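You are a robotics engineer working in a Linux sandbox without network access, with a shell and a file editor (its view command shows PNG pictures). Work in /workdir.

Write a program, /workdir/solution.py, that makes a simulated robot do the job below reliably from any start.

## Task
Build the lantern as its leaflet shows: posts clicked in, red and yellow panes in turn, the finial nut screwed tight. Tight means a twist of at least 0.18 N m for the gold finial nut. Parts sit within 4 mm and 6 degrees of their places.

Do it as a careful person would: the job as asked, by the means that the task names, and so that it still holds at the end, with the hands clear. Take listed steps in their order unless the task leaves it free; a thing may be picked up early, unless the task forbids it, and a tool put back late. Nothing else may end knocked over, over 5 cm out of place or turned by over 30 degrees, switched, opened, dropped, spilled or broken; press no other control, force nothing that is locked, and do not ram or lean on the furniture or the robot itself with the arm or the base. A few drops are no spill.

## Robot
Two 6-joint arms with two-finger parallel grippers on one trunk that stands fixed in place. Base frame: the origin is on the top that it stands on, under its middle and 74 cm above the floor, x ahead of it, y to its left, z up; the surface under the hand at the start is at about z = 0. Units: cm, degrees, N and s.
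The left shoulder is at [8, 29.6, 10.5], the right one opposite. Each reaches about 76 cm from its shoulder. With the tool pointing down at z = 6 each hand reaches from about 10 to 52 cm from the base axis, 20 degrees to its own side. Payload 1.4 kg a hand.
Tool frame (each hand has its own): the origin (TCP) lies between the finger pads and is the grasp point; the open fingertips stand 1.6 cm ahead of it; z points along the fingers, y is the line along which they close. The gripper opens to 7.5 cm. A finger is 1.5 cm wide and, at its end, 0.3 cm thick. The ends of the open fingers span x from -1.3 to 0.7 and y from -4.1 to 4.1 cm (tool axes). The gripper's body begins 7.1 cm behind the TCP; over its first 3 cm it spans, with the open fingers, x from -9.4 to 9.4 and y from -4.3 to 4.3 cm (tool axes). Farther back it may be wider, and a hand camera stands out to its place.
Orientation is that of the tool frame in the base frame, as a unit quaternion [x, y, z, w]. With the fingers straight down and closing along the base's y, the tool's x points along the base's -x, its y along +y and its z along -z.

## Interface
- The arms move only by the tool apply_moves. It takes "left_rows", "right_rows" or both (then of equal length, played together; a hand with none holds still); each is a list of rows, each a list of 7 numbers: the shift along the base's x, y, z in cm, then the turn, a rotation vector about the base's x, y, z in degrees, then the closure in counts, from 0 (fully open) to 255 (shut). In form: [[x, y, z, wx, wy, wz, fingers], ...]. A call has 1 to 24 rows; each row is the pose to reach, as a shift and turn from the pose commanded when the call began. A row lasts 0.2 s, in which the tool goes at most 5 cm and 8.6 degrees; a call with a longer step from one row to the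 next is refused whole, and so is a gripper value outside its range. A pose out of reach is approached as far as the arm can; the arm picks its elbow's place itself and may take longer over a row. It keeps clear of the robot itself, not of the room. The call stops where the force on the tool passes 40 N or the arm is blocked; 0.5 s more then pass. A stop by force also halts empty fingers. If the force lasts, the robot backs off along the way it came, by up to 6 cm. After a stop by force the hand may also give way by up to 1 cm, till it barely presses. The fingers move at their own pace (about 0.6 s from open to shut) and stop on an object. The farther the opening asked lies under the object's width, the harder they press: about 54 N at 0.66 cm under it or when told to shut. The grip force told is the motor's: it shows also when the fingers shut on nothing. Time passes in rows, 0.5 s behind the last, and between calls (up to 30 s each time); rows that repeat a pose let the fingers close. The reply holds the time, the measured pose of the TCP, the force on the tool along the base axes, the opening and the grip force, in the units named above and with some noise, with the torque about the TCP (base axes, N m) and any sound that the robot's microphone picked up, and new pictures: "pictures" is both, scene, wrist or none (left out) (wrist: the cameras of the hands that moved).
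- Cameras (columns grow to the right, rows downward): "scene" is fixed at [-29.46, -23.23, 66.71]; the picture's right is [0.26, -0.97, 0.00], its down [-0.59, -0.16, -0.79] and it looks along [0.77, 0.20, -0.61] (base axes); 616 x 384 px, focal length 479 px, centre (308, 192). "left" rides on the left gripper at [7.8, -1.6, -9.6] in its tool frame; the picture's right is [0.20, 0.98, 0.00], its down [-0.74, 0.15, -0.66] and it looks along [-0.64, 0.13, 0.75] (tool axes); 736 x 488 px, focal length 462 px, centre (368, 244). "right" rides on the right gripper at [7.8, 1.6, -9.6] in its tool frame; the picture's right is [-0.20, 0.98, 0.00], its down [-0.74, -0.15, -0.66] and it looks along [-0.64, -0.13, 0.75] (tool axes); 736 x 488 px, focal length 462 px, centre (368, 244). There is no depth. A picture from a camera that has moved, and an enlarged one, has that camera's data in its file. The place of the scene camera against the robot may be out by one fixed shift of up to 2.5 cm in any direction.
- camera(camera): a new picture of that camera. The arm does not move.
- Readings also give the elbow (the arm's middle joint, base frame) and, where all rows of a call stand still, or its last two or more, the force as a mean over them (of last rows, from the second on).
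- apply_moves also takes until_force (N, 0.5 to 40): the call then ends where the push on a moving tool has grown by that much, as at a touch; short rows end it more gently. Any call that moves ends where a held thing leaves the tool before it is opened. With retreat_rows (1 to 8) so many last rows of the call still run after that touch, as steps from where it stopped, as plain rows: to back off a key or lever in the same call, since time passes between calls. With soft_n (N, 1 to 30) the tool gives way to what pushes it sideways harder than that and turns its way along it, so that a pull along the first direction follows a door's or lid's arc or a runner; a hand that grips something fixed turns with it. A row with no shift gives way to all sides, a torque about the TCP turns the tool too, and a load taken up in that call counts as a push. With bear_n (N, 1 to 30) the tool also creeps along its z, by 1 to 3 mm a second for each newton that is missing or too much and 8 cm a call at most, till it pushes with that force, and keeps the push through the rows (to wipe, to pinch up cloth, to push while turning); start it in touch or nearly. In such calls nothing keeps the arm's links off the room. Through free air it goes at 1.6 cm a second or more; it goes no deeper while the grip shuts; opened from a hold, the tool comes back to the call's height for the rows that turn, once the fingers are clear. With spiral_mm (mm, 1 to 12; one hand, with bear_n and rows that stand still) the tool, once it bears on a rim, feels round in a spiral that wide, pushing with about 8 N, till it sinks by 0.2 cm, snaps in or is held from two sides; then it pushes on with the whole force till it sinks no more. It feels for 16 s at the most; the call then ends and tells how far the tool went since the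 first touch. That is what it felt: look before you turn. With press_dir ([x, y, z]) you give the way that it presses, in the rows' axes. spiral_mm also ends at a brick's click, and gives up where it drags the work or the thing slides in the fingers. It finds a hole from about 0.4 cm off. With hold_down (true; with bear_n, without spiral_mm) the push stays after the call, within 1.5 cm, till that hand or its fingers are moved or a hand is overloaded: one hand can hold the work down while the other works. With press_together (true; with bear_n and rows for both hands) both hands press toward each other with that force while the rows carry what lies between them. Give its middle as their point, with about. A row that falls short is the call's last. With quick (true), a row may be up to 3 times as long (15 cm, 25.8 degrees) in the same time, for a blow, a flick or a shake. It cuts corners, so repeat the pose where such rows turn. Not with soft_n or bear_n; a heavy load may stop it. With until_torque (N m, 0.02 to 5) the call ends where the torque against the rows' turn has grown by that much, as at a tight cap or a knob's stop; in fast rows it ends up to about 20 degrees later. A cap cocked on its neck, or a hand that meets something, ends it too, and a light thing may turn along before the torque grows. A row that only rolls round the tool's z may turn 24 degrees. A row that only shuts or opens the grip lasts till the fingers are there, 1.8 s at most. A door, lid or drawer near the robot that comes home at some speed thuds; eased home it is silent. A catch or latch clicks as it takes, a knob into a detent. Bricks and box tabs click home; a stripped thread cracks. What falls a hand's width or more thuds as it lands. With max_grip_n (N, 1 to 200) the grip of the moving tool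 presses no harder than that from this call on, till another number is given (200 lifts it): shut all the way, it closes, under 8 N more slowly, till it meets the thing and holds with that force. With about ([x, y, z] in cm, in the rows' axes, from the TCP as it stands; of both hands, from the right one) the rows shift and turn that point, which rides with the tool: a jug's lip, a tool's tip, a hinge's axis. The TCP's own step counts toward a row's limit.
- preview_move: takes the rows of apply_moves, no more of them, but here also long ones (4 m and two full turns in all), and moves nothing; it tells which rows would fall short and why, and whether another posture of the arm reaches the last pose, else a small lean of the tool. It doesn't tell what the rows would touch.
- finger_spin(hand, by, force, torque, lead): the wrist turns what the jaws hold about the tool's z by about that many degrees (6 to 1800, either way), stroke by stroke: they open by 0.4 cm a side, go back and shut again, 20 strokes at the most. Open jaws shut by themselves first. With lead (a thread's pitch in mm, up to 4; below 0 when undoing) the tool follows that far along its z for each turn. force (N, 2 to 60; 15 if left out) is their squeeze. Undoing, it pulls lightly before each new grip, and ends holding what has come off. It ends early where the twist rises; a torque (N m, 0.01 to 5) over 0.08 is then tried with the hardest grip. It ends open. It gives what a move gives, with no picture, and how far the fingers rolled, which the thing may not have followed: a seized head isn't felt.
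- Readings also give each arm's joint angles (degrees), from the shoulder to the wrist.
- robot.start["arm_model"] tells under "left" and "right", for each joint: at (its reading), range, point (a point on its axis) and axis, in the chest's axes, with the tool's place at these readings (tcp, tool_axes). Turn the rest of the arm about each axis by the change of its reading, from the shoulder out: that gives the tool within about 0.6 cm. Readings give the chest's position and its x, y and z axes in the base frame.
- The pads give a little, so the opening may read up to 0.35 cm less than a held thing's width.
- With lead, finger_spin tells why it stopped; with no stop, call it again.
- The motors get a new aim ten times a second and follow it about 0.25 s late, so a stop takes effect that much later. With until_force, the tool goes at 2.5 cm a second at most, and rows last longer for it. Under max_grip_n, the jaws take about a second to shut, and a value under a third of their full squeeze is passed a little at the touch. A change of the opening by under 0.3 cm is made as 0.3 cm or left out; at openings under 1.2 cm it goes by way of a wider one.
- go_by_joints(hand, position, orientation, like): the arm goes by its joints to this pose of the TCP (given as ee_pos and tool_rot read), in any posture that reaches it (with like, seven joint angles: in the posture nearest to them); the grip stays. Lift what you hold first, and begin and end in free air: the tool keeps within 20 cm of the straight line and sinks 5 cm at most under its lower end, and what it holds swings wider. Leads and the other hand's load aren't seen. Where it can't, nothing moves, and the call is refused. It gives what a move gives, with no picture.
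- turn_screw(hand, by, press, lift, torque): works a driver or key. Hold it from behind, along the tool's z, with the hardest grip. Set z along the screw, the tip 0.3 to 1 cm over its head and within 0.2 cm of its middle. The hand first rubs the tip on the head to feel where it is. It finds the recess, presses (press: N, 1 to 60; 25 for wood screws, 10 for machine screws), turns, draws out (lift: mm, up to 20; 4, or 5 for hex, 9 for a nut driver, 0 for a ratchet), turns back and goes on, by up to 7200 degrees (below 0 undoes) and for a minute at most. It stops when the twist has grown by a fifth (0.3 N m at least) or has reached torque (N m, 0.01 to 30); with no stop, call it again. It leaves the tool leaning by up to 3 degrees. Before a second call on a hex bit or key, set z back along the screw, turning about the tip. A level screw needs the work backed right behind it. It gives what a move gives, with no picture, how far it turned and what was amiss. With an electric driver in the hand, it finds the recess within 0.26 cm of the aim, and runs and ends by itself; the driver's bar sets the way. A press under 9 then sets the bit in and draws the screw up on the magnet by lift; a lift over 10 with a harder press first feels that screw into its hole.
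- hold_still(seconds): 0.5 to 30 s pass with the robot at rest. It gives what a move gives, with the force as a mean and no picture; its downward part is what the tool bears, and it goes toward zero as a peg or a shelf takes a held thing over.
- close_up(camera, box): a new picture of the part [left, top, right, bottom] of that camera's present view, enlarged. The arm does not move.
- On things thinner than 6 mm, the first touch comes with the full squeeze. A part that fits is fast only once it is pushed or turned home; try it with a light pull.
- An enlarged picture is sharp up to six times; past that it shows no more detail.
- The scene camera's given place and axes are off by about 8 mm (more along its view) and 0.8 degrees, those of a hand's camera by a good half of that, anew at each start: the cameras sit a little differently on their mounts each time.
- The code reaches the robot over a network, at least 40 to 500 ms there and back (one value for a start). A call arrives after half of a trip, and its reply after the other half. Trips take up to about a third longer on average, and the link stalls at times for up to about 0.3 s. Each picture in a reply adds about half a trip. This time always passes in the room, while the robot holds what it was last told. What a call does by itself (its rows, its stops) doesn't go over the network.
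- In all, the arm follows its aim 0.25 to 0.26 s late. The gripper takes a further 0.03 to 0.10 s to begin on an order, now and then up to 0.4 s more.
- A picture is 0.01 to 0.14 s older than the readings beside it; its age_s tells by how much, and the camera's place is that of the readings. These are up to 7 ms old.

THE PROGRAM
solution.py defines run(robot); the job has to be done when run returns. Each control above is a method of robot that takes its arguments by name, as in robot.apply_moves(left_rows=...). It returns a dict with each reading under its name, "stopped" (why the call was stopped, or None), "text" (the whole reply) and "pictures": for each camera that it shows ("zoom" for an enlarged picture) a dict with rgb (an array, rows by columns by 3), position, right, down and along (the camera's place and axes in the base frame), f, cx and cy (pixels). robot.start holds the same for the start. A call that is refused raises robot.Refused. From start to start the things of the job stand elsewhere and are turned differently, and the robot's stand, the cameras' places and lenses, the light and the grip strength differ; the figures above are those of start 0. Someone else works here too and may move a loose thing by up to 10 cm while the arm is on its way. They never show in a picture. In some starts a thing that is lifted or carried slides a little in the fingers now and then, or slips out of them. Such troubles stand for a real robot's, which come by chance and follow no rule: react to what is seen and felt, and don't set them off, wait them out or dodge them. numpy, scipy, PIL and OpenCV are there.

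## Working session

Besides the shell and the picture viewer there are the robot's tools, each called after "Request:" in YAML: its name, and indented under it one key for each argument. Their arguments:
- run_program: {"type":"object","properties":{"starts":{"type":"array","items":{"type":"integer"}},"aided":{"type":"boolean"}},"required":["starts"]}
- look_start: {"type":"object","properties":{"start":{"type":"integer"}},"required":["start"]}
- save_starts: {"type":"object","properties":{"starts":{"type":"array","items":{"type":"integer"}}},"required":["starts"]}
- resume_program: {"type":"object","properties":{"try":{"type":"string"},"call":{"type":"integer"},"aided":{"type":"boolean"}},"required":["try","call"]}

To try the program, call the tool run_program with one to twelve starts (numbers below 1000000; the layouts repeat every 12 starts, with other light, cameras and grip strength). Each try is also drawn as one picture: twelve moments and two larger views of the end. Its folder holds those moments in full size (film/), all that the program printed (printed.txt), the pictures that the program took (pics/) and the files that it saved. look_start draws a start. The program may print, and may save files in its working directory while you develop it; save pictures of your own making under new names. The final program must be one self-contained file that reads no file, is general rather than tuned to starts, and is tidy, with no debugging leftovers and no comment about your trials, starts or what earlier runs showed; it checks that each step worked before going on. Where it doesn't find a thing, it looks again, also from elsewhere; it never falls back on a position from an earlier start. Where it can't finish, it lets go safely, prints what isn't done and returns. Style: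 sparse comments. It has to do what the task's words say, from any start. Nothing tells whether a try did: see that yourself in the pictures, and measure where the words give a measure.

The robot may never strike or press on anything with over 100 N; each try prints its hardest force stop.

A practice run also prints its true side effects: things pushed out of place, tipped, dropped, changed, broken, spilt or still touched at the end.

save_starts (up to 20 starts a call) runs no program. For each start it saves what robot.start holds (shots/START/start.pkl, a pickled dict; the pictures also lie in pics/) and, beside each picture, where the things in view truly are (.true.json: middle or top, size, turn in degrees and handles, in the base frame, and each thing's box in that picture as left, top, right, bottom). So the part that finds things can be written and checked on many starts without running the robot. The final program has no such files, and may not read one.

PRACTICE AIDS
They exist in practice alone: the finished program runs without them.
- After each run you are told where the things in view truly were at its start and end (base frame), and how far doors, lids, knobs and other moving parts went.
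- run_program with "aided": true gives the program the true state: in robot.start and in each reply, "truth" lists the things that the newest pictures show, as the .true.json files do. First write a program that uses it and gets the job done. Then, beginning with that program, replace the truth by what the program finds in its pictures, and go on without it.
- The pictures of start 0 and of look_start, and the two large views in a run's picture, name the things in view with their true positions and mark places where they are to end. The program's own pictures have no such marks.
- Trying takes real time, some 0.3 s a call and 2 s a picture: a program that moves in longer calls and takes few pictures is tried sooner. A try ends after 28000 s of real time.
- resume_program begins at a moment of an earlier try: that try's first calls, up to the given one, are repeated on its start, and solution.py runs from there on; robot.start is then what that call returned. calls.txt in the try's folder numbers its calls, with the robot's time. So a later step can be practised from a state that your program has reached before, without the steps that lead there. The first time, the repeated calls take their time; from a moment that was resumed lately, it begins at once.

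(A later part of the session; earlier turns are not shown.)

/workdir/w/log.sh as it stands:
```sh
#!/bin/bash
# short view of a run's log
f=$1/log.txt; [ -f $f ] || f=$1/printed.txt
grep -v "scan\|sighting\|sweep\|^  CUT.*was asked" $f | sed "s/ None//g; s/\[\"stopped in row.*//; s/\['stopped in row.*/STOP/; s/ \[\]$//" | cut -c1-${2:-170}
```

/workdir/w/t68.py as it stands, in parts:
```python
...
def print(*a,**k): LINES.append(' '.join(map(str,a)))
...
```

Request:
run_program:
  starts: [304,306,308,309,310,311,312,318]

```text
start 304: the program ran to its end; ended at 1133 s after 736 calls; force stops 0; side effects: none; picture: runs/043_start304/film.png
truly, at the start (base frame, cm): lantern base middle [23.4, -10.6, 7.2], turned 94.0 degrees; red lantern pane middle [29.9, -33.0, 5.1], turned -89.0 degrees; yellow lantern pane middle [30.0, -41.6, 5.1], turned -89.0 degrees; red lantern pane middle [37.5, -41.5, 5.1], turned -89.0 degrees; yellow lantern pane middle [37.4, -32.9, 5.1], turned -89.0 degrees; red lantern pane middle [44.9, -32.8, 5.1], turned -89.0 degrees; yellow lantern pane middle [45.0, -41.4, 5.1], turned -89.0 degrees; ring light middle [49.8, 14.5, 2.2], turned -154.0 degrees; lantern roof middle [47.8, -15.4, 1.9], turned -100.0 degrees; lantern post middle [26.4, 20.6, 5.3], turned -91.0 degrees; lantern post middle [26.3, 13.6, 5.3], turned -91.0 degrees; lantern post middle [33.4, 20.4, 5.3], turned -91.0 degrees; lantern post middle [33.3, 13.4, 5.3], turned -91.0 degrees; lantern post middle [40.4, 20.3, 5.3], turned -91.0 degrees; lantern post middle [40.3, 13.3, 5.3], turned -91.0 degrees; gold finial nut middle [44.3, 2.8, 1.3], turned 176.0 degrees
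truly, at the end (base frame, cm): lantern base middle [22.9, -10.6, 7.2], turned 94.0 degrees; yellow lantern pane middle [19.4, -5.5, 5.7], turned 34.0 degrees; red lantern pane middle [25.6, -5.0, 5.7], turned -26.0 degrees; lantern roof middle [22.9, -10.6, 11.6], turned -85.0 degrees; lantern post middle [28.8, -6.6, 5.9], turned -139.0 degrees; lantern post middle [16.4, -7.5, 5.9], turned -137.0 degrees; lantern post middle [22.4, -3.5, 5.9], turned -108.0 degrees; gold finial nut middle [22.9, -10.6, 15.3], turned -36.0 degrees; fork carton middle [31.0, 29.4, 2.8], turned -90.0 degrees; pane holder middle [37.4, -37.2, 1.0], turned -89.0 degrees; divider holder middle [38.5, 32.7, 0.7], turned -90.0 degrees; post holder middle [33.4, 17.0, 1.0], turned -91.0 degrees; long red box middle [31.5, 58.4, 1.7], turned -90.0 degrees
The lantern is built. [736]
cpu 65 MB 247 [736]

start 306: the program ran to its end; ended at 1480 s after 770 calls; force stops 2, the hardest at 49 N; side effects: none; picture: runs/043_start306/film.png
truly, at the start (base frame, cm): lantern base middle [23.6, -12.6, 7.2], turned 23.0 degrees; red lantern pane middle [25.8, -32.8, 5.1], turned -89.0 degrees; yellow lantern pane middle [26.0, -41.4, 5.1], turned -89.0 degrees; red lantern pane middle [33.5, -41.2, 5.1], turned -89.0 degrees; yellow lantern pane middle [33.3, -32.6, 5.1], turned -89.0 degrees; red lantern pane middle [40.8, -32.4, 5.1], turned -89.0 degrees; yellow lantern pane middle [41.0, -41.0, 5.1], turned -89.0 degrees; ring light middle [51.6, -31.9, 2.2], turned -72.0 degrees; lantern roof middle [46.9, -13.1, 1.9], turned -94.0 degrees; lantern post middle [17.0, 21.3, 5.3], turned -99.0 degrees; lantern post middle [15.9, 14.4, 5.3], turned -99.0 degrees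; lantern post middle [23.9, 20.3, 5.3], turned -99.0 degrees; lantern post middle [22.9, 13.3, 5.3], turned -99.0 degrees; lantern post middle [30.9, 19.2, 5.3], turned -99.0 degrees; lantern post middle [29.8, 12.3, 5.3], turned -99.0 degrees; gold finial nut middle [54.1, 9.7, 1.3], turned -113.0 degrees
truly, at the end (base frame, cm): lantern base middle [24.5, -12.5, 7.2], turned 16.0 degrees; yellow lantern pane middle [22.8, -6.5, 5.7], turned 16.0 degrees; red lantern pane middle [18.5, -11.0, 5.7], turned 76.0 degrees; lantern roof middle [24.5, -12.5, 11.6], turned -104.0 degrees; lantern post middle [17.6, -14.5, 5.9], turned -163.0 degrees; lantern post middle [19.4, -7.5, 5.9], turned 178.0 degrees; lantern post middle [26.3, -5.5, 5.9], turned -105.0 degrees; gold finial nut middle [24.5, -12.5, 15.3], turned 147.0 degrees; fork carton middle [26.2, 29.5, 2.8], turned -89.0 degrees; short gold divider middle [26.2, 33.5, 1.8], turned 1.0 degrees; long gold divider middle [33.7, 37.1, 1.8], turned 1.0 degrees; divider holder middle [33.7, 32.9, 0.7], turned -89.0 degrees; pane holder middle [33.4, -36.9, 1.0], turned -89.0 degrees; short gold divider middle [41.2, 30.2, 1.8], turned 1.0 degrees; short gold divider middle [41.2, 33.7, 1.8], turned 1.0 degrees; post holder middle [23.4, 16.8, 1.0], turned -99.0 degrees
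Setback: the nut is not seen well in the fingers [564]
The lantern is built. [770]
cpu 67 MB 262 [770]

start 308: the program ran to its end; ended at 1463 s after 837 calls; force stops 0; side effects: none; picture: runs/043_start308/film.png
truly, at the start (base frame, cm): lantern base middle [16.1, -10.5, 7.2], turned 90.0 degrees; red lantern pane middle [21.6, -29.4, 5.1], turned -82.0 degrees; yellow lantern pane middle [22.8, -37.9, 5.1], turned -82.0 degrees; red lantern pane middle [30.2, -36.9, 5.1], turned -82.0 degrees; yellow lantern pane middle [29.0, -28.4, 5.1], turned -82.0 degrees; red lantern pane middle [36.5, -27.3, 5.1], turned -82.0 degrees; yellow lantern pane middle [37.6, -35.9, 5.1], turned -82.0 degrees; ring light middle [9.9, 3.2, 2.2], turned -1.0 degrees; lantern roof middle [40.5, -5.7, 1.9], turned 174.0 degrees; lantern post middle [26.1, 22.0, 5.3], turned -78.0 degrees; lantern post middle [33.0, 23.4, 5.3], turned -78.0 degrees; lantern post middle [34.4, 16.6, 5.3], turned -78.0 degrees; lantern post middle [39.8, 24.9, 5.3], turned -78.0 degrees; lantern post middle [41.3, 18.1, 5.3], turned -78.0 degrees; gold finial nut middle [49.0, 12.4, 1.3], turned -16.0 degrees; short gold divider middle [36.0, 34.9, 1.8], turned 0.0 degrees
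truly, at the end (base frame, cm): lantern base middle [16.2, -10.3, 7.2], turned 90.0 degrees; lantern roof middle [16.2, -10.4, 11.6], turned -150.0 degrees; gold finial nut middle [16.2, -10.3, 15.3], turned -50.0 degrees; fork carton middle [21.0, 34.4, 2.8], turned -90.0 degrees; pane holder middle [29.6, -32.6, 1.0], turned -82.0 degrees; short gold divider middle [21.0, 38.4, 1.8], turned 0.0 degrees; short gold divider middle [36.0, 34.9, 1.8], turned 0.0 degrees; divider holder middle [28.5, 37.7, 0.7], turned -90.0 degrees; long gold divider middle [28.5, 41.9, 1.8], turned 0.0 degrees; short gold divider middle [36.0, 38.4, 1.8], turned 0.0 degrees; post holder middle [33.7, 20.0, 1.0], turned -78.0 degrees
Setback: the right arm was stopped on its way [269]
The lantern is built. [837]
cpu 123 MB 256 [837]

start 309: the program ran to its end; ended at 1060 s after 714 calls; force stops 0; side effects: none; picture: runs/043_start309/film.png
truly, at the start (base frame, cm): lantern base middle [20.9, -9.4, 7.2], turned -140.0 degrees; red lantern pane middle [23.7, -27.6, 5.1], turned -95.0 degrees; yellow lantern pane middle [23.0, -36.2, 5.1], turned -95.0 degrees; red lantern pane middle [30.5, -36.8, 5.1], turned -95.0 degrees; yellow lantern pane middle [31.2, -28.2, 5.1], turned -95.0 degrees; red lantern pane middle [38.6, -28.8, 5.1], turned -95.0 degrees; yellow lantern pane middle [37.9, -37.4, 5.1], turned -95.0 degrees; ring light middle [14.3, 9.7, 2.2], turned -109.0 degrees; lantern roof middle [46.7, -11.1, 1.9], turned -95.0 degrees; lantern post middle [28.2, 25.3, 5.3], turned -104.0 degrees; lantern post middle [26.5, 18.5, 5.3], turned -104.0 degrees; lantern post middle [35.0, 23.6, 5.3], turned -104.0 degrees; lantern post middle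 [33.3, 16.8, 5.3], turned -104.0 degrees; lantern post middle [41.8, 22.0, 5.3], turned -104.0 degrees; lantern post middle [40.1, 15.2, 5.3], turned -104.0 degrees; gold finial nut middle [51.4, 4.1, 1.3], turned -100.0 degrees
truly, at the end (base frame, cm): lantern base middle [21.2, -8.9, 7.2], turned -143.0 degrees; yellow lantern pane middle [17.5, -3.9, 5.7], turned 37.0 degrees; red lantern pane middle [23.6, -3.2, 5.7], turned 157.0 degrees; lantern roof middle [21.2, -8.9, 11.6], turned -84.0 degrees; lantern post middle [14.6, -6.1, 5.9], turned 175.0 degrees; lantern post middle [26.9, -4.6, 5.9], turned -173.0 degrees; lantern post middle [20.3, -1.8, 5.9], turned -125.0 degrees; gold finial nut middle [21.2, -8.9, 15.3], turned -175.0 degrees; fork carton middle [26.0, 34.4, 2.8], turned -90.0 degrees; short gold divider middle [26.0, 38.4, 1.8], turned 0.0 degrees; post holder middle [34.2, 20.2, 1.0], turned -104.0 degrees; divider holder middle [33.5, 37.7, 0.7], turned -90.0 degrees; long gold divider middle [33.5, 41.9, 1.8], turned 0.0 degrees
Setback: the ring is not seen where it was [54]
The lantern is built. [714]
cpu 68 MB 251 [714]

start 310: the program ran to its end; ended at 1825 s after 964 calls; force stops 0; side effects: none; picture: runs/043_start310/film.png
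truly, at the start (base frame, cm): lantern base middle [22.9, -9.8, 7.2], turned 79.0 degrees; red lantern pane middle [36.2, -27.3, 5.1], turned -96.0 degrees; yellow lantern pane middle [35.3, -35.9, 5.1], turned -96.0 degrees; red lantern pane middle [42.8, -36.7, 5.1], turned -96.0 degrees; yellow lantern pane middle [43.7, -28.1, 5.1], turned -96.0 degrees; red lantern pane middle [51.1, -28.9, 5.1], turned -96.0 degrees; yellow lantern pane middle [50.2, -37.4, 5.1], turned -96.0 degrees; ring light middle [57.2, 16.0, 2.2], turned 59.0 degrees; lantern roof middle [51.4, -9.0, 1.9], turned -85.0 degrees; lantern post middle [23.6, 24.0, 5.3], turned -115.0 degrees; lantern post middle [20.6, 17.6, 5.3], turned -115.0 degrees; lantern post middle [29.9, 21.0, 5.3], turned -115.0 degrees; lantern post middle [27.0, 14.7, 5.3], turned -115.0 degrees; lantern post middle [36.3, 18.1, 5.3], turned -115.0 degrees; lantern post middle [33.4, 11.7, 5.3], turned -115.0 degrees; gold finial nut middle [36.0, -7.7, 1.3], turned 101.0 degrees
truly, at the end (base frame, cm): lantern base middle [23.9, -9.3, 7.2], turned 69.0 degrees; lantern roof middle [23.8, -9.3, 11.6], turned -50.0 degrees; gold finial nut middle [23.9, -9.3, 15.3], turned -164.0 degrees; fork carton middle [31.0, 34.4, 2.8], turned -90.0 degrees; post holder middle [28.5, 17.9, 1.0], turned -115.0 degrees; divider holder middle [38.5, 37.7, 0.7], turned -90.0 degrees; long gold divider middle [38.5, 41.9, 1.8], turned 0.0 degrees; pane holder middle [43.2, -32.4, 1.0], turned -96.0 degrees; short gold divider middle [46.0, 34.9, 1.8], turned 0.0 degrees; short gold divider middle [46.0, 38.4, 1.8], turned 0.0 degrees
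Setback: the red does not sit right [342]
Setback: the base is not seen where it was [941]
The lantern is built. [964]
cpu 120 MB 257 [964]

start 311: the program ran to its end; ended at 1160 s after 798 calls; force stops 0; side effects: none; picture: runs/043_start311/film.png
truly, at the start (base frame, cm): lantern base middle [36.0, -7.0, 7.2], turned -14.0 degrees; red lantern pane middle [52.5, -5.3, 5.1], turned -3.0 degrees; yellow lantern pane middle [61.1, -5.8, 5.1], turned -3.0 degrees; red lantern pane middle [61.5, 1.7, 5.1], turned -3.0 degrees; yellow lantern pane middle [52.9, 2.2, 5.1], turned -3.0 degrees; red lantern pane middle [53.4, 9.7, 5.1], turned -3.0 degrees; yellow lantern pane middle [61.9, 9.2, 5.1], turned -3.0 degrees; ring light middle [3.1, 14.7, 2.2], turned 36.0 degrees; lantern roof middle [34.2, 16.7, 1.9], turned -1.0 degrees; lantern post middle [13.0, 0.5, 5.3], turned 4.0 degrees; lantern post middle [20.0, 0.9, 5.3], turned 4.0 degrees; lantern post middle [12.5, 7.5, 5.3], turned 4.0 degrees; lantern post middle [19.5, 7.9, 5.3], turned 4.0 degrees; lantern post middle [12.0, 14.5, 5.3], turned 4.0 degrees; lantern post middle [19.0, 14.9, 5.3], turned 4.0 degrees; gold finial nut middle [16.2, -10.0, 1.3], turned 152.0 degrees
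truly, at the end (base frame, cm): lantern base middle [35.9, -6.9, 7.2], turned -14.0 degrees; red lantern pane middle [30.0, -8.6, 5.7], turned -74.0 degrees; lantern roof middle [36.0, -7.0, 11.6], turned -14.0 degrees; lantern post middle [30.9, -12.1, 5.9], turned -63.0 degrees; lantern post middle [29.0, -5.1, 5.9], turned 27.0 degrees; gold finial nut middle [35.9, -6.9, 15.3], turned 12.0 degrees; lantern leaflet middle [36.0, 37.1, 13.3], turned 0.0 degrees; post holder middle [16.0, 7.7, 1.0], turned 4.0 degrees
Setback: the ring is not seen where it was [73]
The lantern is built. [798]
cpu 92 MB 267 [798]

start 312: the program ran to its end; ended at 1300 s after 759 calls; force stops 0; side effects: none; picture: runs/043_start312/film.png
truly, at the start (base frame, cm): lantern base middle [36.1, -14.3, 7.2], turned 63.0 degrees; red lantern pane middle [54.3, -3.2, 5.1], turned 3.0 degrees; yellow lantern pane middle [62.9, -2.8, 5.1], turned 3.0 degrees; red lantern pane middle [62.5, 4.7, 5.1], turned 3.0 degrees; yellow lantern pane middle [53.9, 4.2, 5.1], turned 3.0 degrees; red lantern pane middle [53.6, 11.7, 5.1], turned 3.0 degrees; yellow lantern pane middle [62.2, 12.2, 5.1], turned 3.0 degrees; ring light middle [19.6, 14.4, 2.2], turned -33.0 degrees; lantern roof middle [35.4, 17.9, 1.9], turned 0.0 degrees; lantern post middle [10.4, -12.5, 5.3], turned 1.0 degrees; lantern post middle [17.4, -12.4, 5.3], turned 1.0 degrees; lantern post middle [10.3, -5.5, 5.3], turned 1.0 degrees; lantern post middle [17.3, -5.4, 5.3], turned 1.0 degrees; lantern post middle [10.2, 1.5, 5.3], turned 1.0 degrees; lantern post middle [17.2, 1.6, 5.3], turned 1.0 degrees; gold finial nut middle [33.0, 5.2, 1.3], turned -111.0 degrees
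truly, at the end (base frame, cm): lantern base middle [35.5, -14.2, 7.2], turned 60.0 degrees; yellow lantern pane middle [29.9, -17.5, 5.7], turned -60.0 degrees; red lantern pane middle [30.1, -11.2, 5.7], turned -119.0 degrees; yellow lantern pane middle [35.5, -8.0, 5.7], turned 0.0 degrees; lantern roof middle [35.6, -14.3, 11.6], turned -60.0 degrees; lantern post middle [28.3, -14.3, 5.9], turned 1.0 degrees; lantern post middle [32.0, -20.5, 5.9], turned -30.0 degrees; lantern post middle [31.9, -8.0, 5.9], turned -10.0 degrees; gold finial nut middle [35.5, -14.2, 15.3], turned -171.0 degrees; lantern leaflet middle [36.0, 37.1, 13.3], turned 0.0 degrees; post holder middle [13.8, -5.5, 1.0], turned 1.0 degrees
The lantern is built. [759]
cpu 68 MB 259 [759]

start 318: the program ran to its end; ended at 1140 s after 717 calls; force stops 0; side effects: none; picture: runs/043_start318/film.png
truly, at the start (base frame, cm): lantern base middle [23.6, -12.6, 7.2], turned 23.0 degrees; red lantern pane middle [25.8, -32.8, 5.1], turned -89.0 degrees; yellow lantern pane middle [26.0, -41.4, 5.1], turned -89.0 degrees; red lantern pane middle [33.5, -41.2, 5.1], turned -89.0 degrees; yellow lantern pane middle [33.3, -32.6, 5.1], turned -89.0 degrees; red lantern pane middle [40.8, -32.4, 5.1], turned -89.0 degrees; yellow lantern pane middle [41.0, -41.0, 5.1], turned -89.0 degrees; ring light middle [51.6, -31.9, 2.2], turned -72.0 degrees; lantern roof middle [46.9, -13.1, 1.9], turned -94.0 degrees; lantern post middle [17.0, 21.3, 5.3], turned -99.0 degrees; lantern post middle [15.9, 14.4, 5.3], turned -99.0 degrees; lantern post middle [22.9, 13.3, 5.3], turned -99.0 degrees; lantern post middle [29.8, 12.3, 5.3], turned -99.0 degrees; gold finial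 nut middle [54.1, 9.7, 1.3], turned -113.0 degrees; short gold divider middle [41.0, 29.9, 1.8], turned 0.0 degrees; short gold divider middle [41.0, 33.4, 1.8], turned 0.0 degrees
truly, at the end (base frame, cm): lantern base middle [23.1, -12.9, 7.2], turned 23.0 degrees; yellow lantern pane middle [20.8, -7.1, 5.7], turned 23.0 degrees; red lantern pane middle [16.7, -12.1, 5.7], turned 83.0 degrees; red lantern pane middle [26.9, -7.9, 5.7], turned -37.0 degrees; lantern roof middle [23.1, -12.9, 11.6], turned -97.0 degrees; lantern post middle [17.4, -8.5, 5.9], turned -169.0 degrees; lantern post middle [29.8, -10.1, 5.9], turned -137.0 degrees; lantern post middle [24.1, -5.7, 5.9], turned -116.0 degrees; gold finial nut middle [23.1, -12.9, 15.3], turned -177.0 degrees; fork carton middle [26.0, 29.4, 2.8], turned -90.0 degrees; short gold divider middle [26.0, 33.4, 1.8], turned 0.0 degrees; long gold divider middle [33.5, 36.9, 1.8], turned 0.0 degrees; divider holder middle [33.5, 32.7, 0.7], turned -90.0 degrees; pane holder middle [33.4, -36.9, 1.0], turned -89.0 degrees; short gold divider middle [41.0, 29.9, 1.8], turned 0.0 degrees; short gold divider middle [41.0, 33.4, 1.8], turned 0.0 degrees
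Setback: the red does not sit right [324]
The lantern is built. [717]
cpu 64 MB 265 [717]
```

```bash
cd /workdir; grep -n "CUT\|PRESS" runs/043_start306/log.txt | cut -c1-520 | head; echo; grep -n "CUT" runs/043_start308/log.txt | cut -c1-420 | head -4
```

```text
253:  CUT left 555 q [ -9.   4. 124.  20.   1.  -5.] tcp [40.35 26.18  3.14] cam [28.14 25.54  8.46] elbow [9.79, 29.41, 36.81] F [-7.9 -0.4 14.8] ["left joints allow a turn about the tool's z of: [130.0, -110.0]", 'stopped in row 1 (left hand): the force on the tool passed its limit at 49 N (the readings are from after the stop); the commanded pose is now the measured one']
254:  CUT left 556 q [ -9.   4. 124.  20.   1.  -5.] tcp [40.37 26.19  3.13] cam [28.16 25.53  8.46] elbow [9.9, 29.41, 36.81] F [-7.1 -0.8 14.6] ["left joints allow a turn about the tool's z of: [130.0, -110.0]", 'stopped in row 2 (left hand): the force on the tool passed its limit at 43 N (the readings are from after the stop); the commanded pose is now the measured one']
310:  CUT left 721 q [-64.  29.  61.  65. -21.  37.] tcp [ 23.86 -11.3   15.44] cam [25.91  0.8  20.65] elbow [12.38, 16.7, 33.6] F [ 4.4 -6.7  5.3] ["left joints allow a turn about the tool's z of: [80.0, -160.0]", 'stopped in row 17 (left hand): the torque grew by the amount asked; the commanded pose is now the measured one']
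323:  CUT left 737 q [-74.  35.  51.  76.  27. -65.] tcp [ 23.54 -11.68  15.49] cam [ 11.11 -11.78  20.32] elbow [10.79, 13.49, 32.11] F [ 0.2  8.8 -0.8] ["left joints allow a turn about the tool's z of: [190.0, -50.0]", 'stopped in row 3 (left hand): the torque grew by the amount asked; the commanded pose is now the measured one']

121:  CUT right 269 q [ 48. -22.  61.  72.  -0.  69.] tcp [19.98 -9.57 47.87] cam [  7.6  -11.09  49.97] elbow [0.6, -35.9, 34.89] F [ 0.3  0.8 -0.8] ["right joints allow a turn about the tool's z of: [40.0, -200.0]", 'the right forearm leant on something, up to 17 N', 'stopped in row 14 (right hand): the arm was blocked (forearm on something outside); the commanded pose is now the measured one']
321:  CUT left 802 q [-78.  21.  73.  68.  20. -43.] tcp [ 16.99 -10.48  15.71] cam [ 7.07 -5.34 20.58] elbow [8.41, 18.91, 35.19] F [-0.5  4.4  0.5] ["left joints allow a turn about the tool's z of: [170.0, -70.0]", 'stopped in row 4 (left hand): the torque grew by the amount asked; the commanded pose is now the measured one']
```

```bash
cd /workdir; w/log.sh runs/043_start310 200 | grep -B14 -A2 "Setback" | cut -c1-200; echo ======; w/log.sh runs/043_start318 200 | grep -B10 -A1 "Setback"
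```

```text
  confirm post [  0.9  114.77] 0.15 0.2
CHECKPOINT 307 t=565
RED  [17.8 -8.3  1.1] 9.5 right lean 10.0 10.0
  [311] fix pane rack: 1.00:52 all 0.97:221 palm(3.1,0.2) pane rack(0.3,0.0)
  [314] fix pane rack: 1.00:56 all 0.98:254 palm(1.1,0.1) pane rack(0.6,0.1)
  [318] closed right lag [-1.1 -1.  -1.5] F [0.2 0.4 0.2] tq [-0.02 -0.04  0.05] w 0.34
  watch 387 12.6 [[40.  3. 33.]] [ -25.   21.   88.   61.  -64. -103.]
  [324] fix base: 0.88:223/0.95:75 all 0.91:603 | 0.97:272/1.00:46 all 0.93:636 palm(2.2,0.4) palm(5.8,0.3) red(1.5,0.3) base(0.0,0.1)
  [330] fix base: 0.93:261/0.83:35 all 0.93:601 | 0.96:238/1.00:34 all 0.93:571 palm(0.4,0.2) palm(0.3,0.1) red(0.3,0.4) base(0.1,0.1)
  miss [0.07 0.46]
  [337] lower 0.7 at [-0.06  0.01  0.7 ] right lag [-0.7 -0.9  1. ] F [2.4 1.8 0.6] tq [-0.08  0.05  0.04] w 0.34
  [338] lower -0.1 at [-0.02  0.02  0.08] right lag [-0.9 -0.9  2.3] F [0.9 0.  8.7] tq [-0.1   0.03  0.  ] w 0.34
  [342] fix base: 0.96:232 all 0.94:574 | 0.89:243 all 0.88:579 palm(0.7,0.2) palm(0.1,0.1) base(0.1,0.1)
  confirm red [ 0.87 58.3 ] 0.79 2.7
Setback: the red does not sit right
  review base 0.84 [0.1 0.3] [0.9 0.8 1.  0.6 0.9 0.7 0.9 0.8 0.9]
  review pane rack 0.92 [0.2 0.1] [0.9 1.  1.  0.9 1.  1. ]
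--
  [920] tighten 19 0.10 left lag [ 2.5  6.5 -0.1] F [1.3 1.4 3.4] tq [-0.21  0.06  0.15] w 2.62
  [921] tighten 17 0.10 left lag [ 3.1  6.6 -0.4] F [-0.6  6.3  0.1] tq [-0.17 -0.05  0.1 ] w 2.58
  [922] tighten 15 0.10 left lag [ 2.8  7.3 -0.2] F [ 2.  -2.6  5.4] tq [ 0.   -0.03 -0.02] w 2.55
  [923] tighten 13 0.10 left lag [ 2.4  7.4 -0.3] F [1.5 3.2 2. ] tq [-0.24  0.06 -0.01] w 2.55
  [924] tighten 11 0.10 left lag [ 2.4  7.5 -0.3] F [ 1.4 -2.4  6.4] tq [0.04 0.01 0.21] w 2.51
  [925] tighten 9 0.10 left lag [ 2.4  7.4 -0.2] F [ 1.2 -2.7  5.3] tq [ 0.02 -0.02  0.27] w 2.51
  [926] tighten 7 0.10 left lag [ 2.6  6.8 -0.3] F [0.3 3.5 1.3] tq [-0.24  0.1   0.33] w 2.51
  [927] tighten 5 0.10 left lag [ 2.7  6.8 -0.1] F [1.2 0.6 1.7] tq [-0.23  0.09  0.36] w 2.51
  CUT left 932 q [-71.  30.  57.  79.  21. -60.] tcp [23.54 -8.66 15.76] cam [12.09 -9.26 21.05] elbow [10.99, 15.7, 33.39] F [-1.9  6.7 -0.9] ["left joints allow a turn about the tool's z of: [180.0,
  [932] turn 2 2074 left lag [0. 0. 0.] F [-1.9  6.7 -0.9] tq [-0.14  0.02 -0.07] w 2.51 STOP
  [933] tighten 41 0.10 left lag [-0.9  6.4  1.7] F [ 0.5 -2.6  7.4] tq [0.11 0.   0.26] w 2.51
  [934] tighten 39 0.10 left lag [-0.8  6.3  1.9] F [ 0.  -2.5  6.1] tq [-0.15  0.03  0.41] w 2.51
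The nut's twist is 0.31 N m.
  [941] fix base: 0.00:0 all 0.49:164 | 0.00:0 all 0.00:0 palm(6.6,0.3) palm(0.0,0.0) base(1.5,0.2)
Setback: the base is not seen where it was
  review base 0.85 [1. 9.] [0.8 0.9 0.8]
  review pane rack 0.97 [0.1 0.4] [1.]
======
  [303] fix pane rack: 1.00:66 all 0.99:317 palm(0.3,0.1) pane rack(0.1,0.0)
  [305] closed right lag [-0.6  1.1 -0.3] F [ 0.5 -0.3  0.2] tq [ 0.    0.   -0.05] w 0.32
  watch 561 13.0 [[45. 13. 23.]] [-35.  21.  68.  63. -28.  83.]
  [312] fix base: 0.95:185/0.92:77 all 0.94:575 | 0.96:191/1.00:40 all 0.91:490 palm(2.1,0.2) palm(3.4,0.1) red(1.4,0.4) base(0.2,0.0)
  [316] fix base: 0.97:213/0.92:48 all 0.94:581 | 0.92:249/0.93:40 all 0.88:615 palm(0.8,0.1) palm(0.9,0.1) red(0.4,0.3) base(0.2,0.1)
  miss [0.09 0.61]
  [319] lower 0.7 at [0.   0.   0.81] right lag [-0.4 -1.4  2.1] F [0.1 0.  1.6] tq [-0.03  0.04 -0.04] w 0.32
  [320] lower -0.1 at [-0.03  0.03  0.03] right lag [-0.8 -1.1  2.8] F [1.3 1.5 7.5] tq [-0.24  0.09  0.  ] w 0.32
  [324] fix base: 0.93:196 all 0.91:525 | 0.89:251 all 0.87:613 palm(0.9,0.1) palm(0.5,0.1) base(0.1,0.1)
  confirm red [ 0.56 71.38] 0.65 3.4
Setback: the red does not sit right
  review base 0.83 [0.1 0.2] [0.9 0.9 0.8 0.8 0.6 0.6 0.9 0.9]
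```

```bash
cd /workdir; w/log.sh runs/043_start306 190 | sed -n '/CHECKPOINT 5[0-9][0-9]/,/CHECKPOINT 6[0-9][0-9]/p' | cut -c1-190 | head -44; echo =====310;  w/log.sh runs/043_start310 200 | grep -A22 "Setback: the red" | cut -c1-170 | tail -18; w/log.sh runs/043_start310 200 | grep "turn \|strokes\|first turn\|pull" | cut -c1-130
```

```text
CHECKPOINT 528 t=938
NUT DETOUR [42. 26.  0.] 4.7 left lean 35.0 39.0
  [533] glance nut: 1.00:116 all 1.00:116 palm(2.1,1.0) nut(1.8,1.1)
  [535] fix nut: 0.91:120 all 0.91:120 palm(2.6,0.5) nut(2.3,0.9)
  [538] fix nut: 0.95:127 all 0.95:127 palm(1.9,0.0) nut(0.7,0.1)
  [540] closed left lag [ 0.1 -0.3 -0.9] F [-5.2  4.7 -0.2] tq [-0.04 -0.03 -0.03] w 2.62
  [545] lower -0.1 at [ 0.05 -0.   -0.1 ] left lag [-1.3  0.  -0.7] F [-0.6  0.   1.9] tq [0.02 0.08 0.02] w 2.62
CHECKPOINT 547 t=979
NUT  [ 23.7 -12.4  14. ] 8.3 left lean 30.0 30.0
  [550] fix nut: 0.98:101 all 0.98:101 palm(4.2,0.4) nut(3.6,4.1)
  [553] fix nut: 0.98:104 all 0.98:104 palm(1.2,0.1) nut(0.2,0.9)
  CUT left 555 q [ -9.   4. 124.  20.   1.  -5.] tcp [40.35 26.18  3.14] cam [28.14 25.54  8.46] elbow [9.79, 29.41, 36.81] F [-7.9 -0.4 14.8] ["left joints allow a turn about the tool's z o
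  CUT left 556 q [ -9.   4. 124.  20.   1.  -5.] tcp [40.37 26.19  3.13] cam [28.16 25.53  8.46] elbow [9.9, 29.41, 36.81] F [-7.1 -0.8 14.6] ["left joints allow a turn about the tool's z of
  [557] touch [-0.73  0.23  0.88] left lag [-7.   2.5 -1. ] F [-10.9  -1.8  22.6] tq [0.61 0.26 0.33] w 4.69
  [558] touch [-0.74  0.21  0.64] left lag [-14.1   4.8  -2.4] F [-12.5  -2.3  29.3] tq [0.77 0.34 0.44] w 4.69
  [559] closed left lag [4.2 5.9 1.4] F [-5.3  2.7 15.2] tq [0.13 0.35 0.03] w 2.24
  watch 199 12.3 [[ 42. -25.  35.]] [-13.  11.  94.  82.  58.  94.]
  [564] before slid: 0.00:0/0.13:62 all 0.64:194 | 0.90:15/0.23:23 all 0.69:181 palm(0.6,0.3) palm(2.1,0.3) nut(4.2,1.6) base(0.1,0.1)
  [564] fix base: 0.00:0/0.43:54 all 0.76:204 | 0.90:15/0.12:24 all 0.66:181 palm(0.4,0.3) palm(2.5,0.2) nut(4.4,4.9) base(0.2,0.0)
Setback: the nut is not seen well in the fingers
  review base 0.72 [0.1 0.3] [0.7 0.6 0.8]
  review pane rack 0.98 [0.1 0.1] [1.]
  review post rack 0.88 [0.3 0.2] [1.]
CHECKPOINT 587 t=1080
  [590] lower -0.1 at [0.32 0.02 0.07] left lag [2.2 1.1 4.1] F [-2.2  1.1  6.5] tq [ 0.03  0.14 -0.02] w 2.24
CHECKPOINT 592 t=1091
NUT  [ 23.7 -12.3  14. ] 10.1 left lean 30.0 30.0
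  [595] fix nut: 0.99:92 all 0.99:92 palm(7.1,0.7) nut(6.4,1.8)
  [598] fix nut: 0.97:105 all 0.97:105 palm(0.4,0.1) nut(0.3,1.0)
  [602] touch [ 0.11 -0.08  0.  ] left lag [ 2.7 -3.3  2. ] F [ 0.6 -0.6  1.6] tq [0.02 0.09 0.01] w 4.54
  [603] touch [ 0.1  -0.01 -0.1 ] left lag [ 3.7 -3.4  2.6] F [-4.5 -0.5  0.7] tq [ 0.06 -0.08  0.02] w 4.54
  [604] touch [ 0.09 -0.03 -0.12] left lag [ 4.6 -3.7  3.9] F [1.3 0.1 4. ] tq [0.07 0.09 0.  ] w 4.54
  [605] touch [ 0.04 -0.03 -0.19] left lag [ 5.  -4.   4.9] F [ 2.6 -0.5  6.7] tq [0.1  0.09 0.05] w 4.54
  [606] closed left lag [ 4.9 -3.8  4.7] F [-2.4 -0.7  5.2] tq [-0.05 -0.05  0.03] w 2.65
  watch 190 13.1 [[ 23. -41.  25.]] [-13. -13.  99.  82.  29. -73.]
  [611] fix base: 0.00:0/0.86:57 all 0.83:215 | 0.82:28/0.82:21 all 0.80:233 palm(1.0,0.2) palm(3.8,0.2) nut(1.2,0.3) base(0.4,0.2)
  [616] fix base: 0.00:0/0.86:42 all 0.80:195 | 0.86:27/0.87:14 all 0.80:214 palm(1.8,0.1) palm(0.8,0.2) nut(0.3,0.3) base(0.6,0.0)
  miss [0.26 0.77]
  [623] touch [-0.09  0.08  1.1 ] left lag [-0.3  2.1  0.3] F [ 1.  -3.8  2.2] tq [ 0.02  0.07 -0.04] w 2.64
  [624] touch [-0.02  0.02  0.84] left lag [-0.5  2.3 -0.8] F [ 2.  -5.3  3.1] tq [ 0.02  0.06 -0.02] w 2.64
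  [625] touch [-0.04  0.02  0.7 ] left lag [-0.9  2.5 -0.8] F [ 2.5 -4.7  1.1] tq [0.01 0.05 0.  ] w 2.64
  [626] touch [0.05 0.02 0.51] left lag [-0.4  2.6 -1.2] F [ 2.4 -5.3  2. ] tq [ 0.05  0.03 -0.04] w 2.64
  [627] touch [ 0.03 -0.13  0.45] left lag [-0.1  1.4 -0.1] F [ 1.1 -6.7  2. ] tq [ 0.01 -0.01 -0.02] w 2.53
  [628] touch [ 0.06 -0.02  0.47] left lag [0.5 1.3 1.7] F [-3.   5.6 -3.5] tq [-0.04 -0.03  0.03] w 2.53
=====310
  review nut 0.87 [0.2 0.9] [1.]
CHECKPOINT 367 t=698
RED  [17.9 -8.3  1.1] 9.5 left lean 21.0 20.0
  [370] fix base: 0.91:167 all 0.90:532 palm(2.4,0.2) base(0.2,0.1)
  [373] fix base: 0.86:170 all 0.88:563 palm(1.0,0.1) base(0.3,0.1)
  [377] closed left lag [-3.5 -0.6 -0.9] F [0.  0.2 0. ] tq [0.   0.08 0.1 ] w 0.34
  watch 233 13.6 [[ 39. -21.  30.]] [ -8.  -4. 111.  78.  41. 107.]
  [382] fix base: 0.97:195/0.98:89 all 0.94:581 | 0.95:280/1.00:44 all 0.92:619 palm(1.8,0.6) palm(1.4,0.3) red(6.5,1.3) base(0.3,0.4)
  [388] fix base: 0.96:175/0.89:46 all 0.94:553 | 0.93:245/1.00:41 all 0.92:576 palm(0.4,0.2) palm(0.2,0.1) red(0.3,0.5) base(0.2,0.2)
  miss [0.07 0.78]
  [390] lower 0.7 at [0.08 0.03 0.78] left lag [2.3 1.2 1.5] F [-0.5 -1.3  2.5] tq [ 0.03 -0.03  0.03] w 0.34
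  [391] lower -0.1 at [-0.01 -0.    0.02] left lag [2.2 1.2 2.3] F [-0.4 -1.7  4.7] tq [0.04 0.02 0.02] w 0.34
  [395] fix base: 0.90:194 all 0.90:547 | 0.89:243 all 0.90:563 palm(1.6,0.1) palm(0.2,0.1) base(0.3,0.0)
  confirm red [ 1.   70.35] 0.06 0.2
CHECKPOINT 395 t=741
RED DETOUR [ 37.7 -26.7   0.5] 7.4 right lean 25.0 25.0
  [400] fix pane rack: 1.00:34 all 1.00:189 palm(2.5,0.4) pane rack(0.2,0.1)
  [402] fix pane rack: 1.00:41 all 1.00:277 palm(0.7,0.1) pane rack(0.3,0.1)
  [822] first turn -60 45 free 0.30 left lag [-0.5 -0.9  2.3] F [-6.   6.9 -6.5] tq [-0.17 -0.4   0.1 ] w 2.58
  [823] pull left lag [ 1.1 -0.9 -2.6] F [ -4.5   6.2 -13.4] tq [-0.27 -0.05  0.01] w 2.58
  strokes -75 45 [24.03 -9.32 14.07]
  [830] turn 120 0 left lag [1.7 1.6 1.8] F [-6.7  9.5 -8.8] tq [-0.26 -0.3   0.09] w 2.51
  [835] turn 120 120 left lag [2.1 4.6 1.3] F [-5.2  8.7 -5.4] tq [-0.25 -0.33  0.07] w 2.58
  [840] turn 120 240 left lag [2.9 2.7 0.9] F [-5.6  7.8 -1.2] tq [-0.19 -0.41  0.1 ] w 2.7
  [845] turn 120 360 left lag [2.3 1.6 2.2] F [-5.3  6.2 -5. ] tq [-0.15 -0.39  0.06] w 2.51
  [850] turn 120 479 left lag [1.7 1.5 2.5] F [-1.5  0.9 -0.5] tq [-0.2  -0.38  0.11] w 2.62
  [855] turn 120 599 left lag [1.7 1.9 1.8] F [ 1.1 -3.4  3.9] tq [-0.28 -0.45  0.11] w 2.7
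  [860] turn 120 719 left lag [3.  1.7 0.7] F [-5.3  8.3 -6.9] tq [-0.26 -0.47  0.08] w 2.55
  [865] turn 120 839 left lag [1.5 1.2 2.2] F [-5.9  8.  -0.2] tq [-0.29 -0.42  0.11] w 2.62
  [870] turn 120 959 left lag [2.6 1.3 1.4] F [-2.3  3.3 -7.3] tq [-0.18 -0.2   0.1 ] w 2.7
  [875] turn 120 1079 left lag [2.8 1.6 2.4] F [-6.3  8.5  0.6] tq [-0.17 -0.4   0.1 ] w 2.51
  [880] turn 120 1199 left lag [1.7 2.  2.7] F [-0.7  1.1  0.4] tq [-0.23 -0.41  0.07] w 2.62
  [885] turn 120 1318 left lag [2.6 1.7 2.6] F [-6.1  8.7 -3.3] tq [-0.28 -0.36  0.06] w 2.7
  [890] turn 120 1438 left lag [3.5 2.1 1.4] F [-5.5  7.1 -6.8] tq [-0.22 -0.38  0.07] w 2.51
  [895] turn 120 1558 left lag [1.5 1.2 2.5] F [ 0.  -1.5  1.8] tq [-0.31 -0.38  0.06] w 2.62
  [900] turn 120 1678 left lag [2.3 1.5 2.8] F [-6.4  8.1 -0.2] tq [-0.11 -0.43  0.1 ] w 2.7
  [905] turn 120 1798 left lag [3.8 1.8 1.5] F [-4.7  6.8 -7.4] tq [-0.18 -0.34  0.03] w 2.51
  [910] turn 119 1918 left lag [5.  3.1 0.9] F [-5.2  7.5 -3.5] tq [-0.16 -0.28  0.14] w 2.62
  CUT left 915 q [-70.  27.  63.  72.  17. -44.] tcp [23.91 -8.46 15.56] cam [12.65 -6.38 20.89] elbow [10.8, 16.89, 34.11] F [-1.
  [915] turn 16 2037 left lag [0. 0. 0.] F [-1.3  6.4 -0.5] tq [ 0.02  0.01 -0.06] w 2.7 STOP
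  CUT left 932 q [-71.  30.  57.  79.  21. -60.] tcp [23.54 -8.66 15.76] cam [12.09 -9.26 21.05] elbow [10.99, 15.7, 33.39] F [-1.
  [932] turn 2 2074 left lag [0. 0. 0.] F [-1.9  6.7 -0.9] tq [-0.14  0.02 -0.07] w 2.51 STOP
```

```bash
cd /workdir; grep -h "confirm roof" runs/0{33,35,37,43}_*/log.txt | awk '{print $(NF-2),$(NF-1)}' | sed 's/ None//' | tr '\n' ';'; echo; grep -h "confirm roof" runs/043*/log.txt | head -3;  echo; grep -h "confirm red\|confirm yellow" runs/0{35,37,43}_*/log.txt | sed 's/.*\] //; s/ None//' | awk '{a[int($1*10)]++} END{for(k in a) print k,a[k]}' | sort -n | tr '\n' ';'; echo; w/log.sh runs/043_start308 150 | grep -B7 "CUT right 269"
```

```text
0.16 0.5;0.12 0.5;0.12 0.7;0.19 1.1;0.21 1.2;0.08 0.3;0.09 1.3;0.19 2.5;0.42 8.5;0.18 0.9;0.06 1.2;0.17 0.6;0.11 1.1;0.21 0.9;0.12 1.2;0.11 0.5;0.22 2.7;0.15 1.2;0.21 0.4;0.18 1.4;0.09 1.7;0.11 0.6;0.19 1.2;0.17 1.0;0.17 0.9;0.13 0.7;0.19 0.9;0.12 1.4;0.09 2.0;0.44 1.0;0.08 0.7;
  confirm roof [  0.9  408.68] 0.17 1.0 None
  confirm roof [  0.87 416.91] 0.17 0.9 None
  confirm roof [  0.88 358.84] 0.13 0.7 None

0 70;1 46;2 31;3 9;4 3;6 1;7 1;8 1;
  confirm post [  0.9  100.78] 0.03 0.8
CHECKPOINT 253 t=427
POST  [ 23.3 -14.4   1.4] 12.3 left lean 20.0 20.0
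  [258] fix post rack: 1.00:93 all 0.98:169 palm(1.1,0.8) post rack(0.1,0.1)
  [261] fix post rack: 1.00:89 all 0.99:180 palm(0.5,0.1) post rack(0.1,0.2)
  [265] closed left lag [-3.7 -0.9 -2. ] F [-0.1 -0.9  0.8] tq [ 0.02 -0.04  0.01] w 1.26
  watch 24 5.9 [[-2. -9. 55.]] [ 83. -20.  59.  79.  -6. 106.]
  CUT right 269 q [ 48. -22.  61.  72.  -0.  69.] tcp [19.98 -9.57 47.87] cam [  7.6  -11.09  49.97] elbow [0.6, -35.9, 34.89] F [ 0.3  0.8 -0.8] ["ri
```

View /workdir/runs/043_start308/film.png

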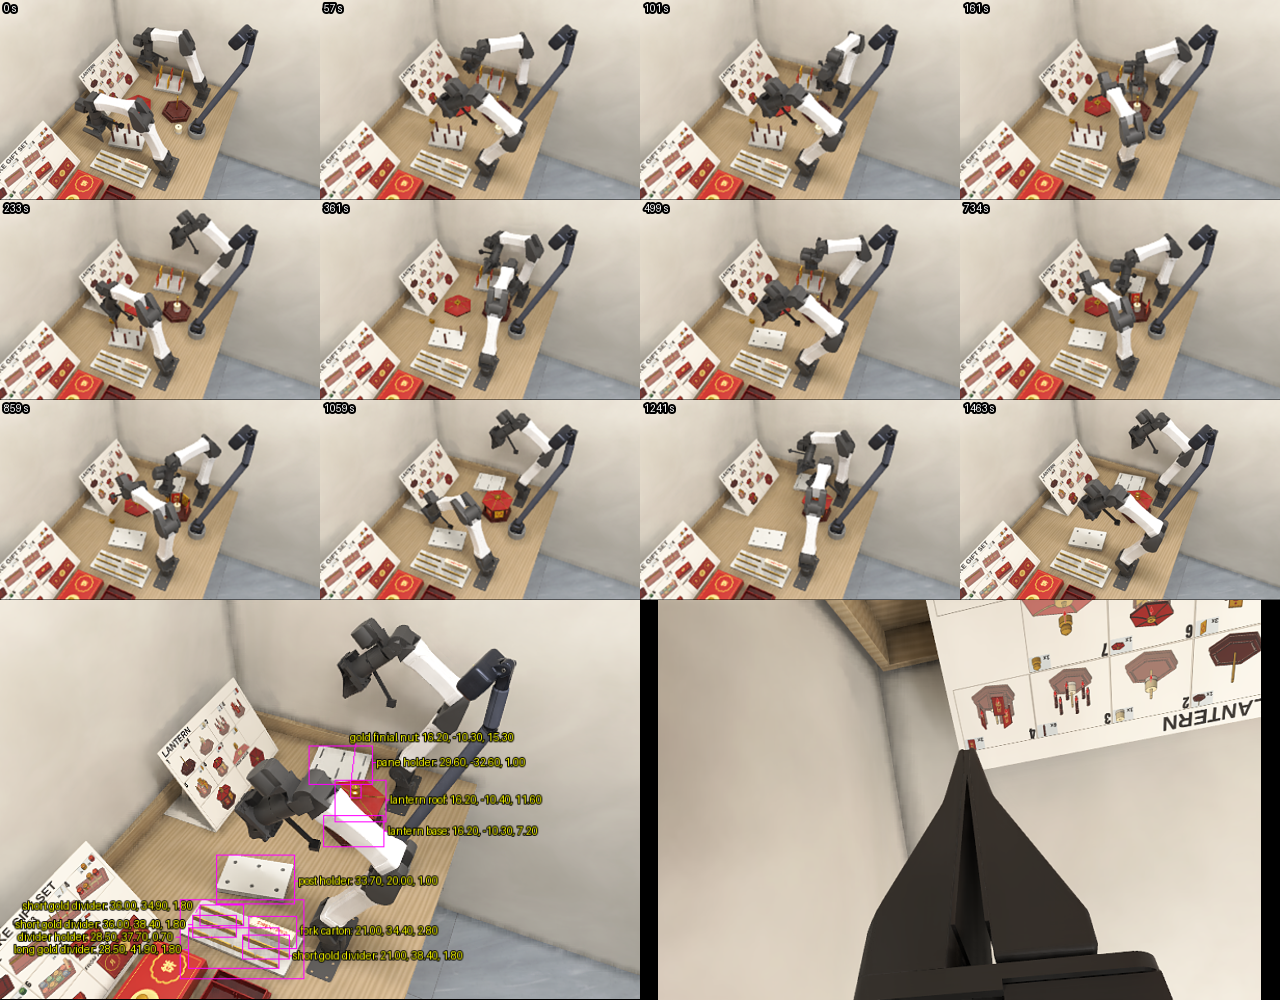

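```bash
cd /workdir; sed -n 1,30p src/a_kin.py; grep -n "def forward" -B12 -A45 src/a_kin.py | sed -n 1,70p
```

```text
from collections import Counter, namedtuple

import numpy as np
import cv2
from scipy.ndimage import map_coordinates
from scipy.optimize import least_squares
from scipy.sparse.csgraph import dijkstra
from scipy.spatial import ConvexHull
from scipy.spatial.distance import cdist
from scipy.spatial.transform import Rotation

HANDS = ("left", "right")
UP = np.array([0., 0., 1.])
DOWN = np.diag([-1., 1., -1.])
rad, deg, norm = np.radians, np.degrees, np.linalg.norm


class Trouble(Exception):
    """A step did not work."""


# ---------------------------------------------------------------- geometry

def turn(axis, a):
    a = np.asarray(a, float)
    R = np.zeros(a.shape + (3, 3))
    i, j = (axis + 1) % 3, (axis + 2) % 3
    R[..., axis, axis] = 1
    R[..., i, i] = R[..., j, j] = np.cos(a)
    R[..., j, i] = np.sin(a)
100-    return rz(head) @ ry(-np.asarray(lean, float)) @ DOWN
101-
102-
103-# -------------------------------------------------------------- kinematics
104-
105-SHOULDER, UPPER, FORE, BEND, WRIST = 2.0, 26.41, 25.22, rad(13.74), 7.41
106-WRIST_IN_TOOL = np.array([-4.406, 0, -16.62])
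107-LEVEL = np.array([[0., 0, 1], [0, 1, 0], [-1, 0, 0]])
108-LOW = rad([-145, -88, 2, -88, -88, -118])
109-HIGH = rad([145, 118, 175, 88, 88, 118])
110-
111-
112:def forward(root, q):
113-    """Tool pose, and the places of shoulder, elbow, pitch joint and wrist."""
114-    q = np.moveaxis(q, -1, 0)
115-    fore = q[1] + q[2] - np.pi / 2
116-    pitch = fore + q[3]
117-    one = np.ones_like(pitch)
118-    r = np.cumsum([SHOULDER * one, UPPER * np.sin(q[1]), FORE * np.cos(fore - BEND), WRIST * np.cos(pitch)], 0)
119-    z = np.cumsum([0 * one, UPPER * np.cos(q[1]), -FORE * np.sin(fore - BEND), -WRIST * np.sin(pitch)], 0)
120-    joints = np.stack([r * np.cos(q[0]), r * np.sin(q[0]), z], -1) + root
121-    R = turn(2, q[0]) @ turn(1, pitch) @ turn(2, q[4]) @ turn(0, q[5]) @ LEVEL
122-    return pose(joints[3] - R @ WRIST_IN_TOOL, R), joints
123-
124-
125-def inverse(root, T, zero=0):
126-    """Joint angles, and the room left to the nearest limit in degrees (below 0: out of reach)."""
127-    R = T[..., :3, :3]
128-    W = T[..., :3, 3] + R @ WRIST_IN_TOOL - root
129-    yaw = np.arctan2(W[..., 1], W[..., 0])
130-    M = turn(2, -yaw) @ R @ LEVEL.T
131-    pitch = np.arctan2(-M[..., 2, 0], M[..., 0, 0])
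132-    pitch = np.where(pitch < -np.pi / 2, pitch + 2 * np.pi, pitch)
133-    reach = np.hypot(W[..., 0], W[..., 1])
134-    r, z = reach - SHOULDER - WRIST * np.cos(pitch), W[..., 2] + WRIST * np.sin(pitch)
135-    d = np.hypot(r, z)
136-    knee = np.arccos(np.clip((d * d - UPPER ** 2 - FORE ** 2) / (2 * UPPER * FORE), -1, 1))
137-    lift = np.arctan2(r, z) - np.arctan2(FORE * np.sin(knee), UPPER + FORE * np.cos(knee))
138-    elbow = knee + BEND
139-    q = np.stack([yaw, lift, elbow, pitch - lift - elbow + np.pi / 2, np.arcsin(np.clip(M[..., 1, 0], -1, 1)),
140-                  np.arctan2(-M[..., 1, 2], M[..., 1, 1])], -1) - zero
141-    room = deg(np.minimum(q - LOW, HIGH - q).min(-1))
142-    return q, np.minimum(room, np.minimum(5 * (UPPER + FORE - 0.3 - d), 3 * (reach - 6)))
```

```bash
cd /workdir; python3 - <<'E'
from PIL import Image
import glob
f=sorted(glob.glob('runs/043_start308/film/*'))
print(f[:16])
E
grep -h "PRESS\|leant" runs/0{31,33,35,37,39,43}_*/log.txt 2>/dev/null | cut -c1-420 | head
```

```text
['runs/043_start308/film/00_0s.png', 'runs/043_start308/film/01_57s.png', 'runs/043_start308/film/02_101s.png', 'runs/043_start308/film/03_161s.png', 'runs/043_start308/film/04_233s.png', 'runs/043_start308/film/05_361s.png', 'runs/043_start308/film/06_499s.png', 'runs/043_start308/film/07_734s.png', 'runs/043_start308/film/08_859s.png', 'runs/043_start308/film/09_1059s.png', 'runs/043_start308/film/10_1241s.png', 'runs/043_start308/film/11_1463s.png']
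  CUT right 269 q [ 48. -22.  61.  72.  -0.  69.] tcp [19.98 -9.57 47.87] cam [  7.6  -11.09  49.97] elbow [0.6, -35.9, 34.89] F [ 0.3  0.8 -0.8] ["right joints allow a turn about the tool's z of: [40.0, -200.0]", 'the right forearm leant on something, up to 17 N', 'stopped in row 14 (right hand): the arm was blocked (forearm on something outside); the commanded pose is now the measured one']
```

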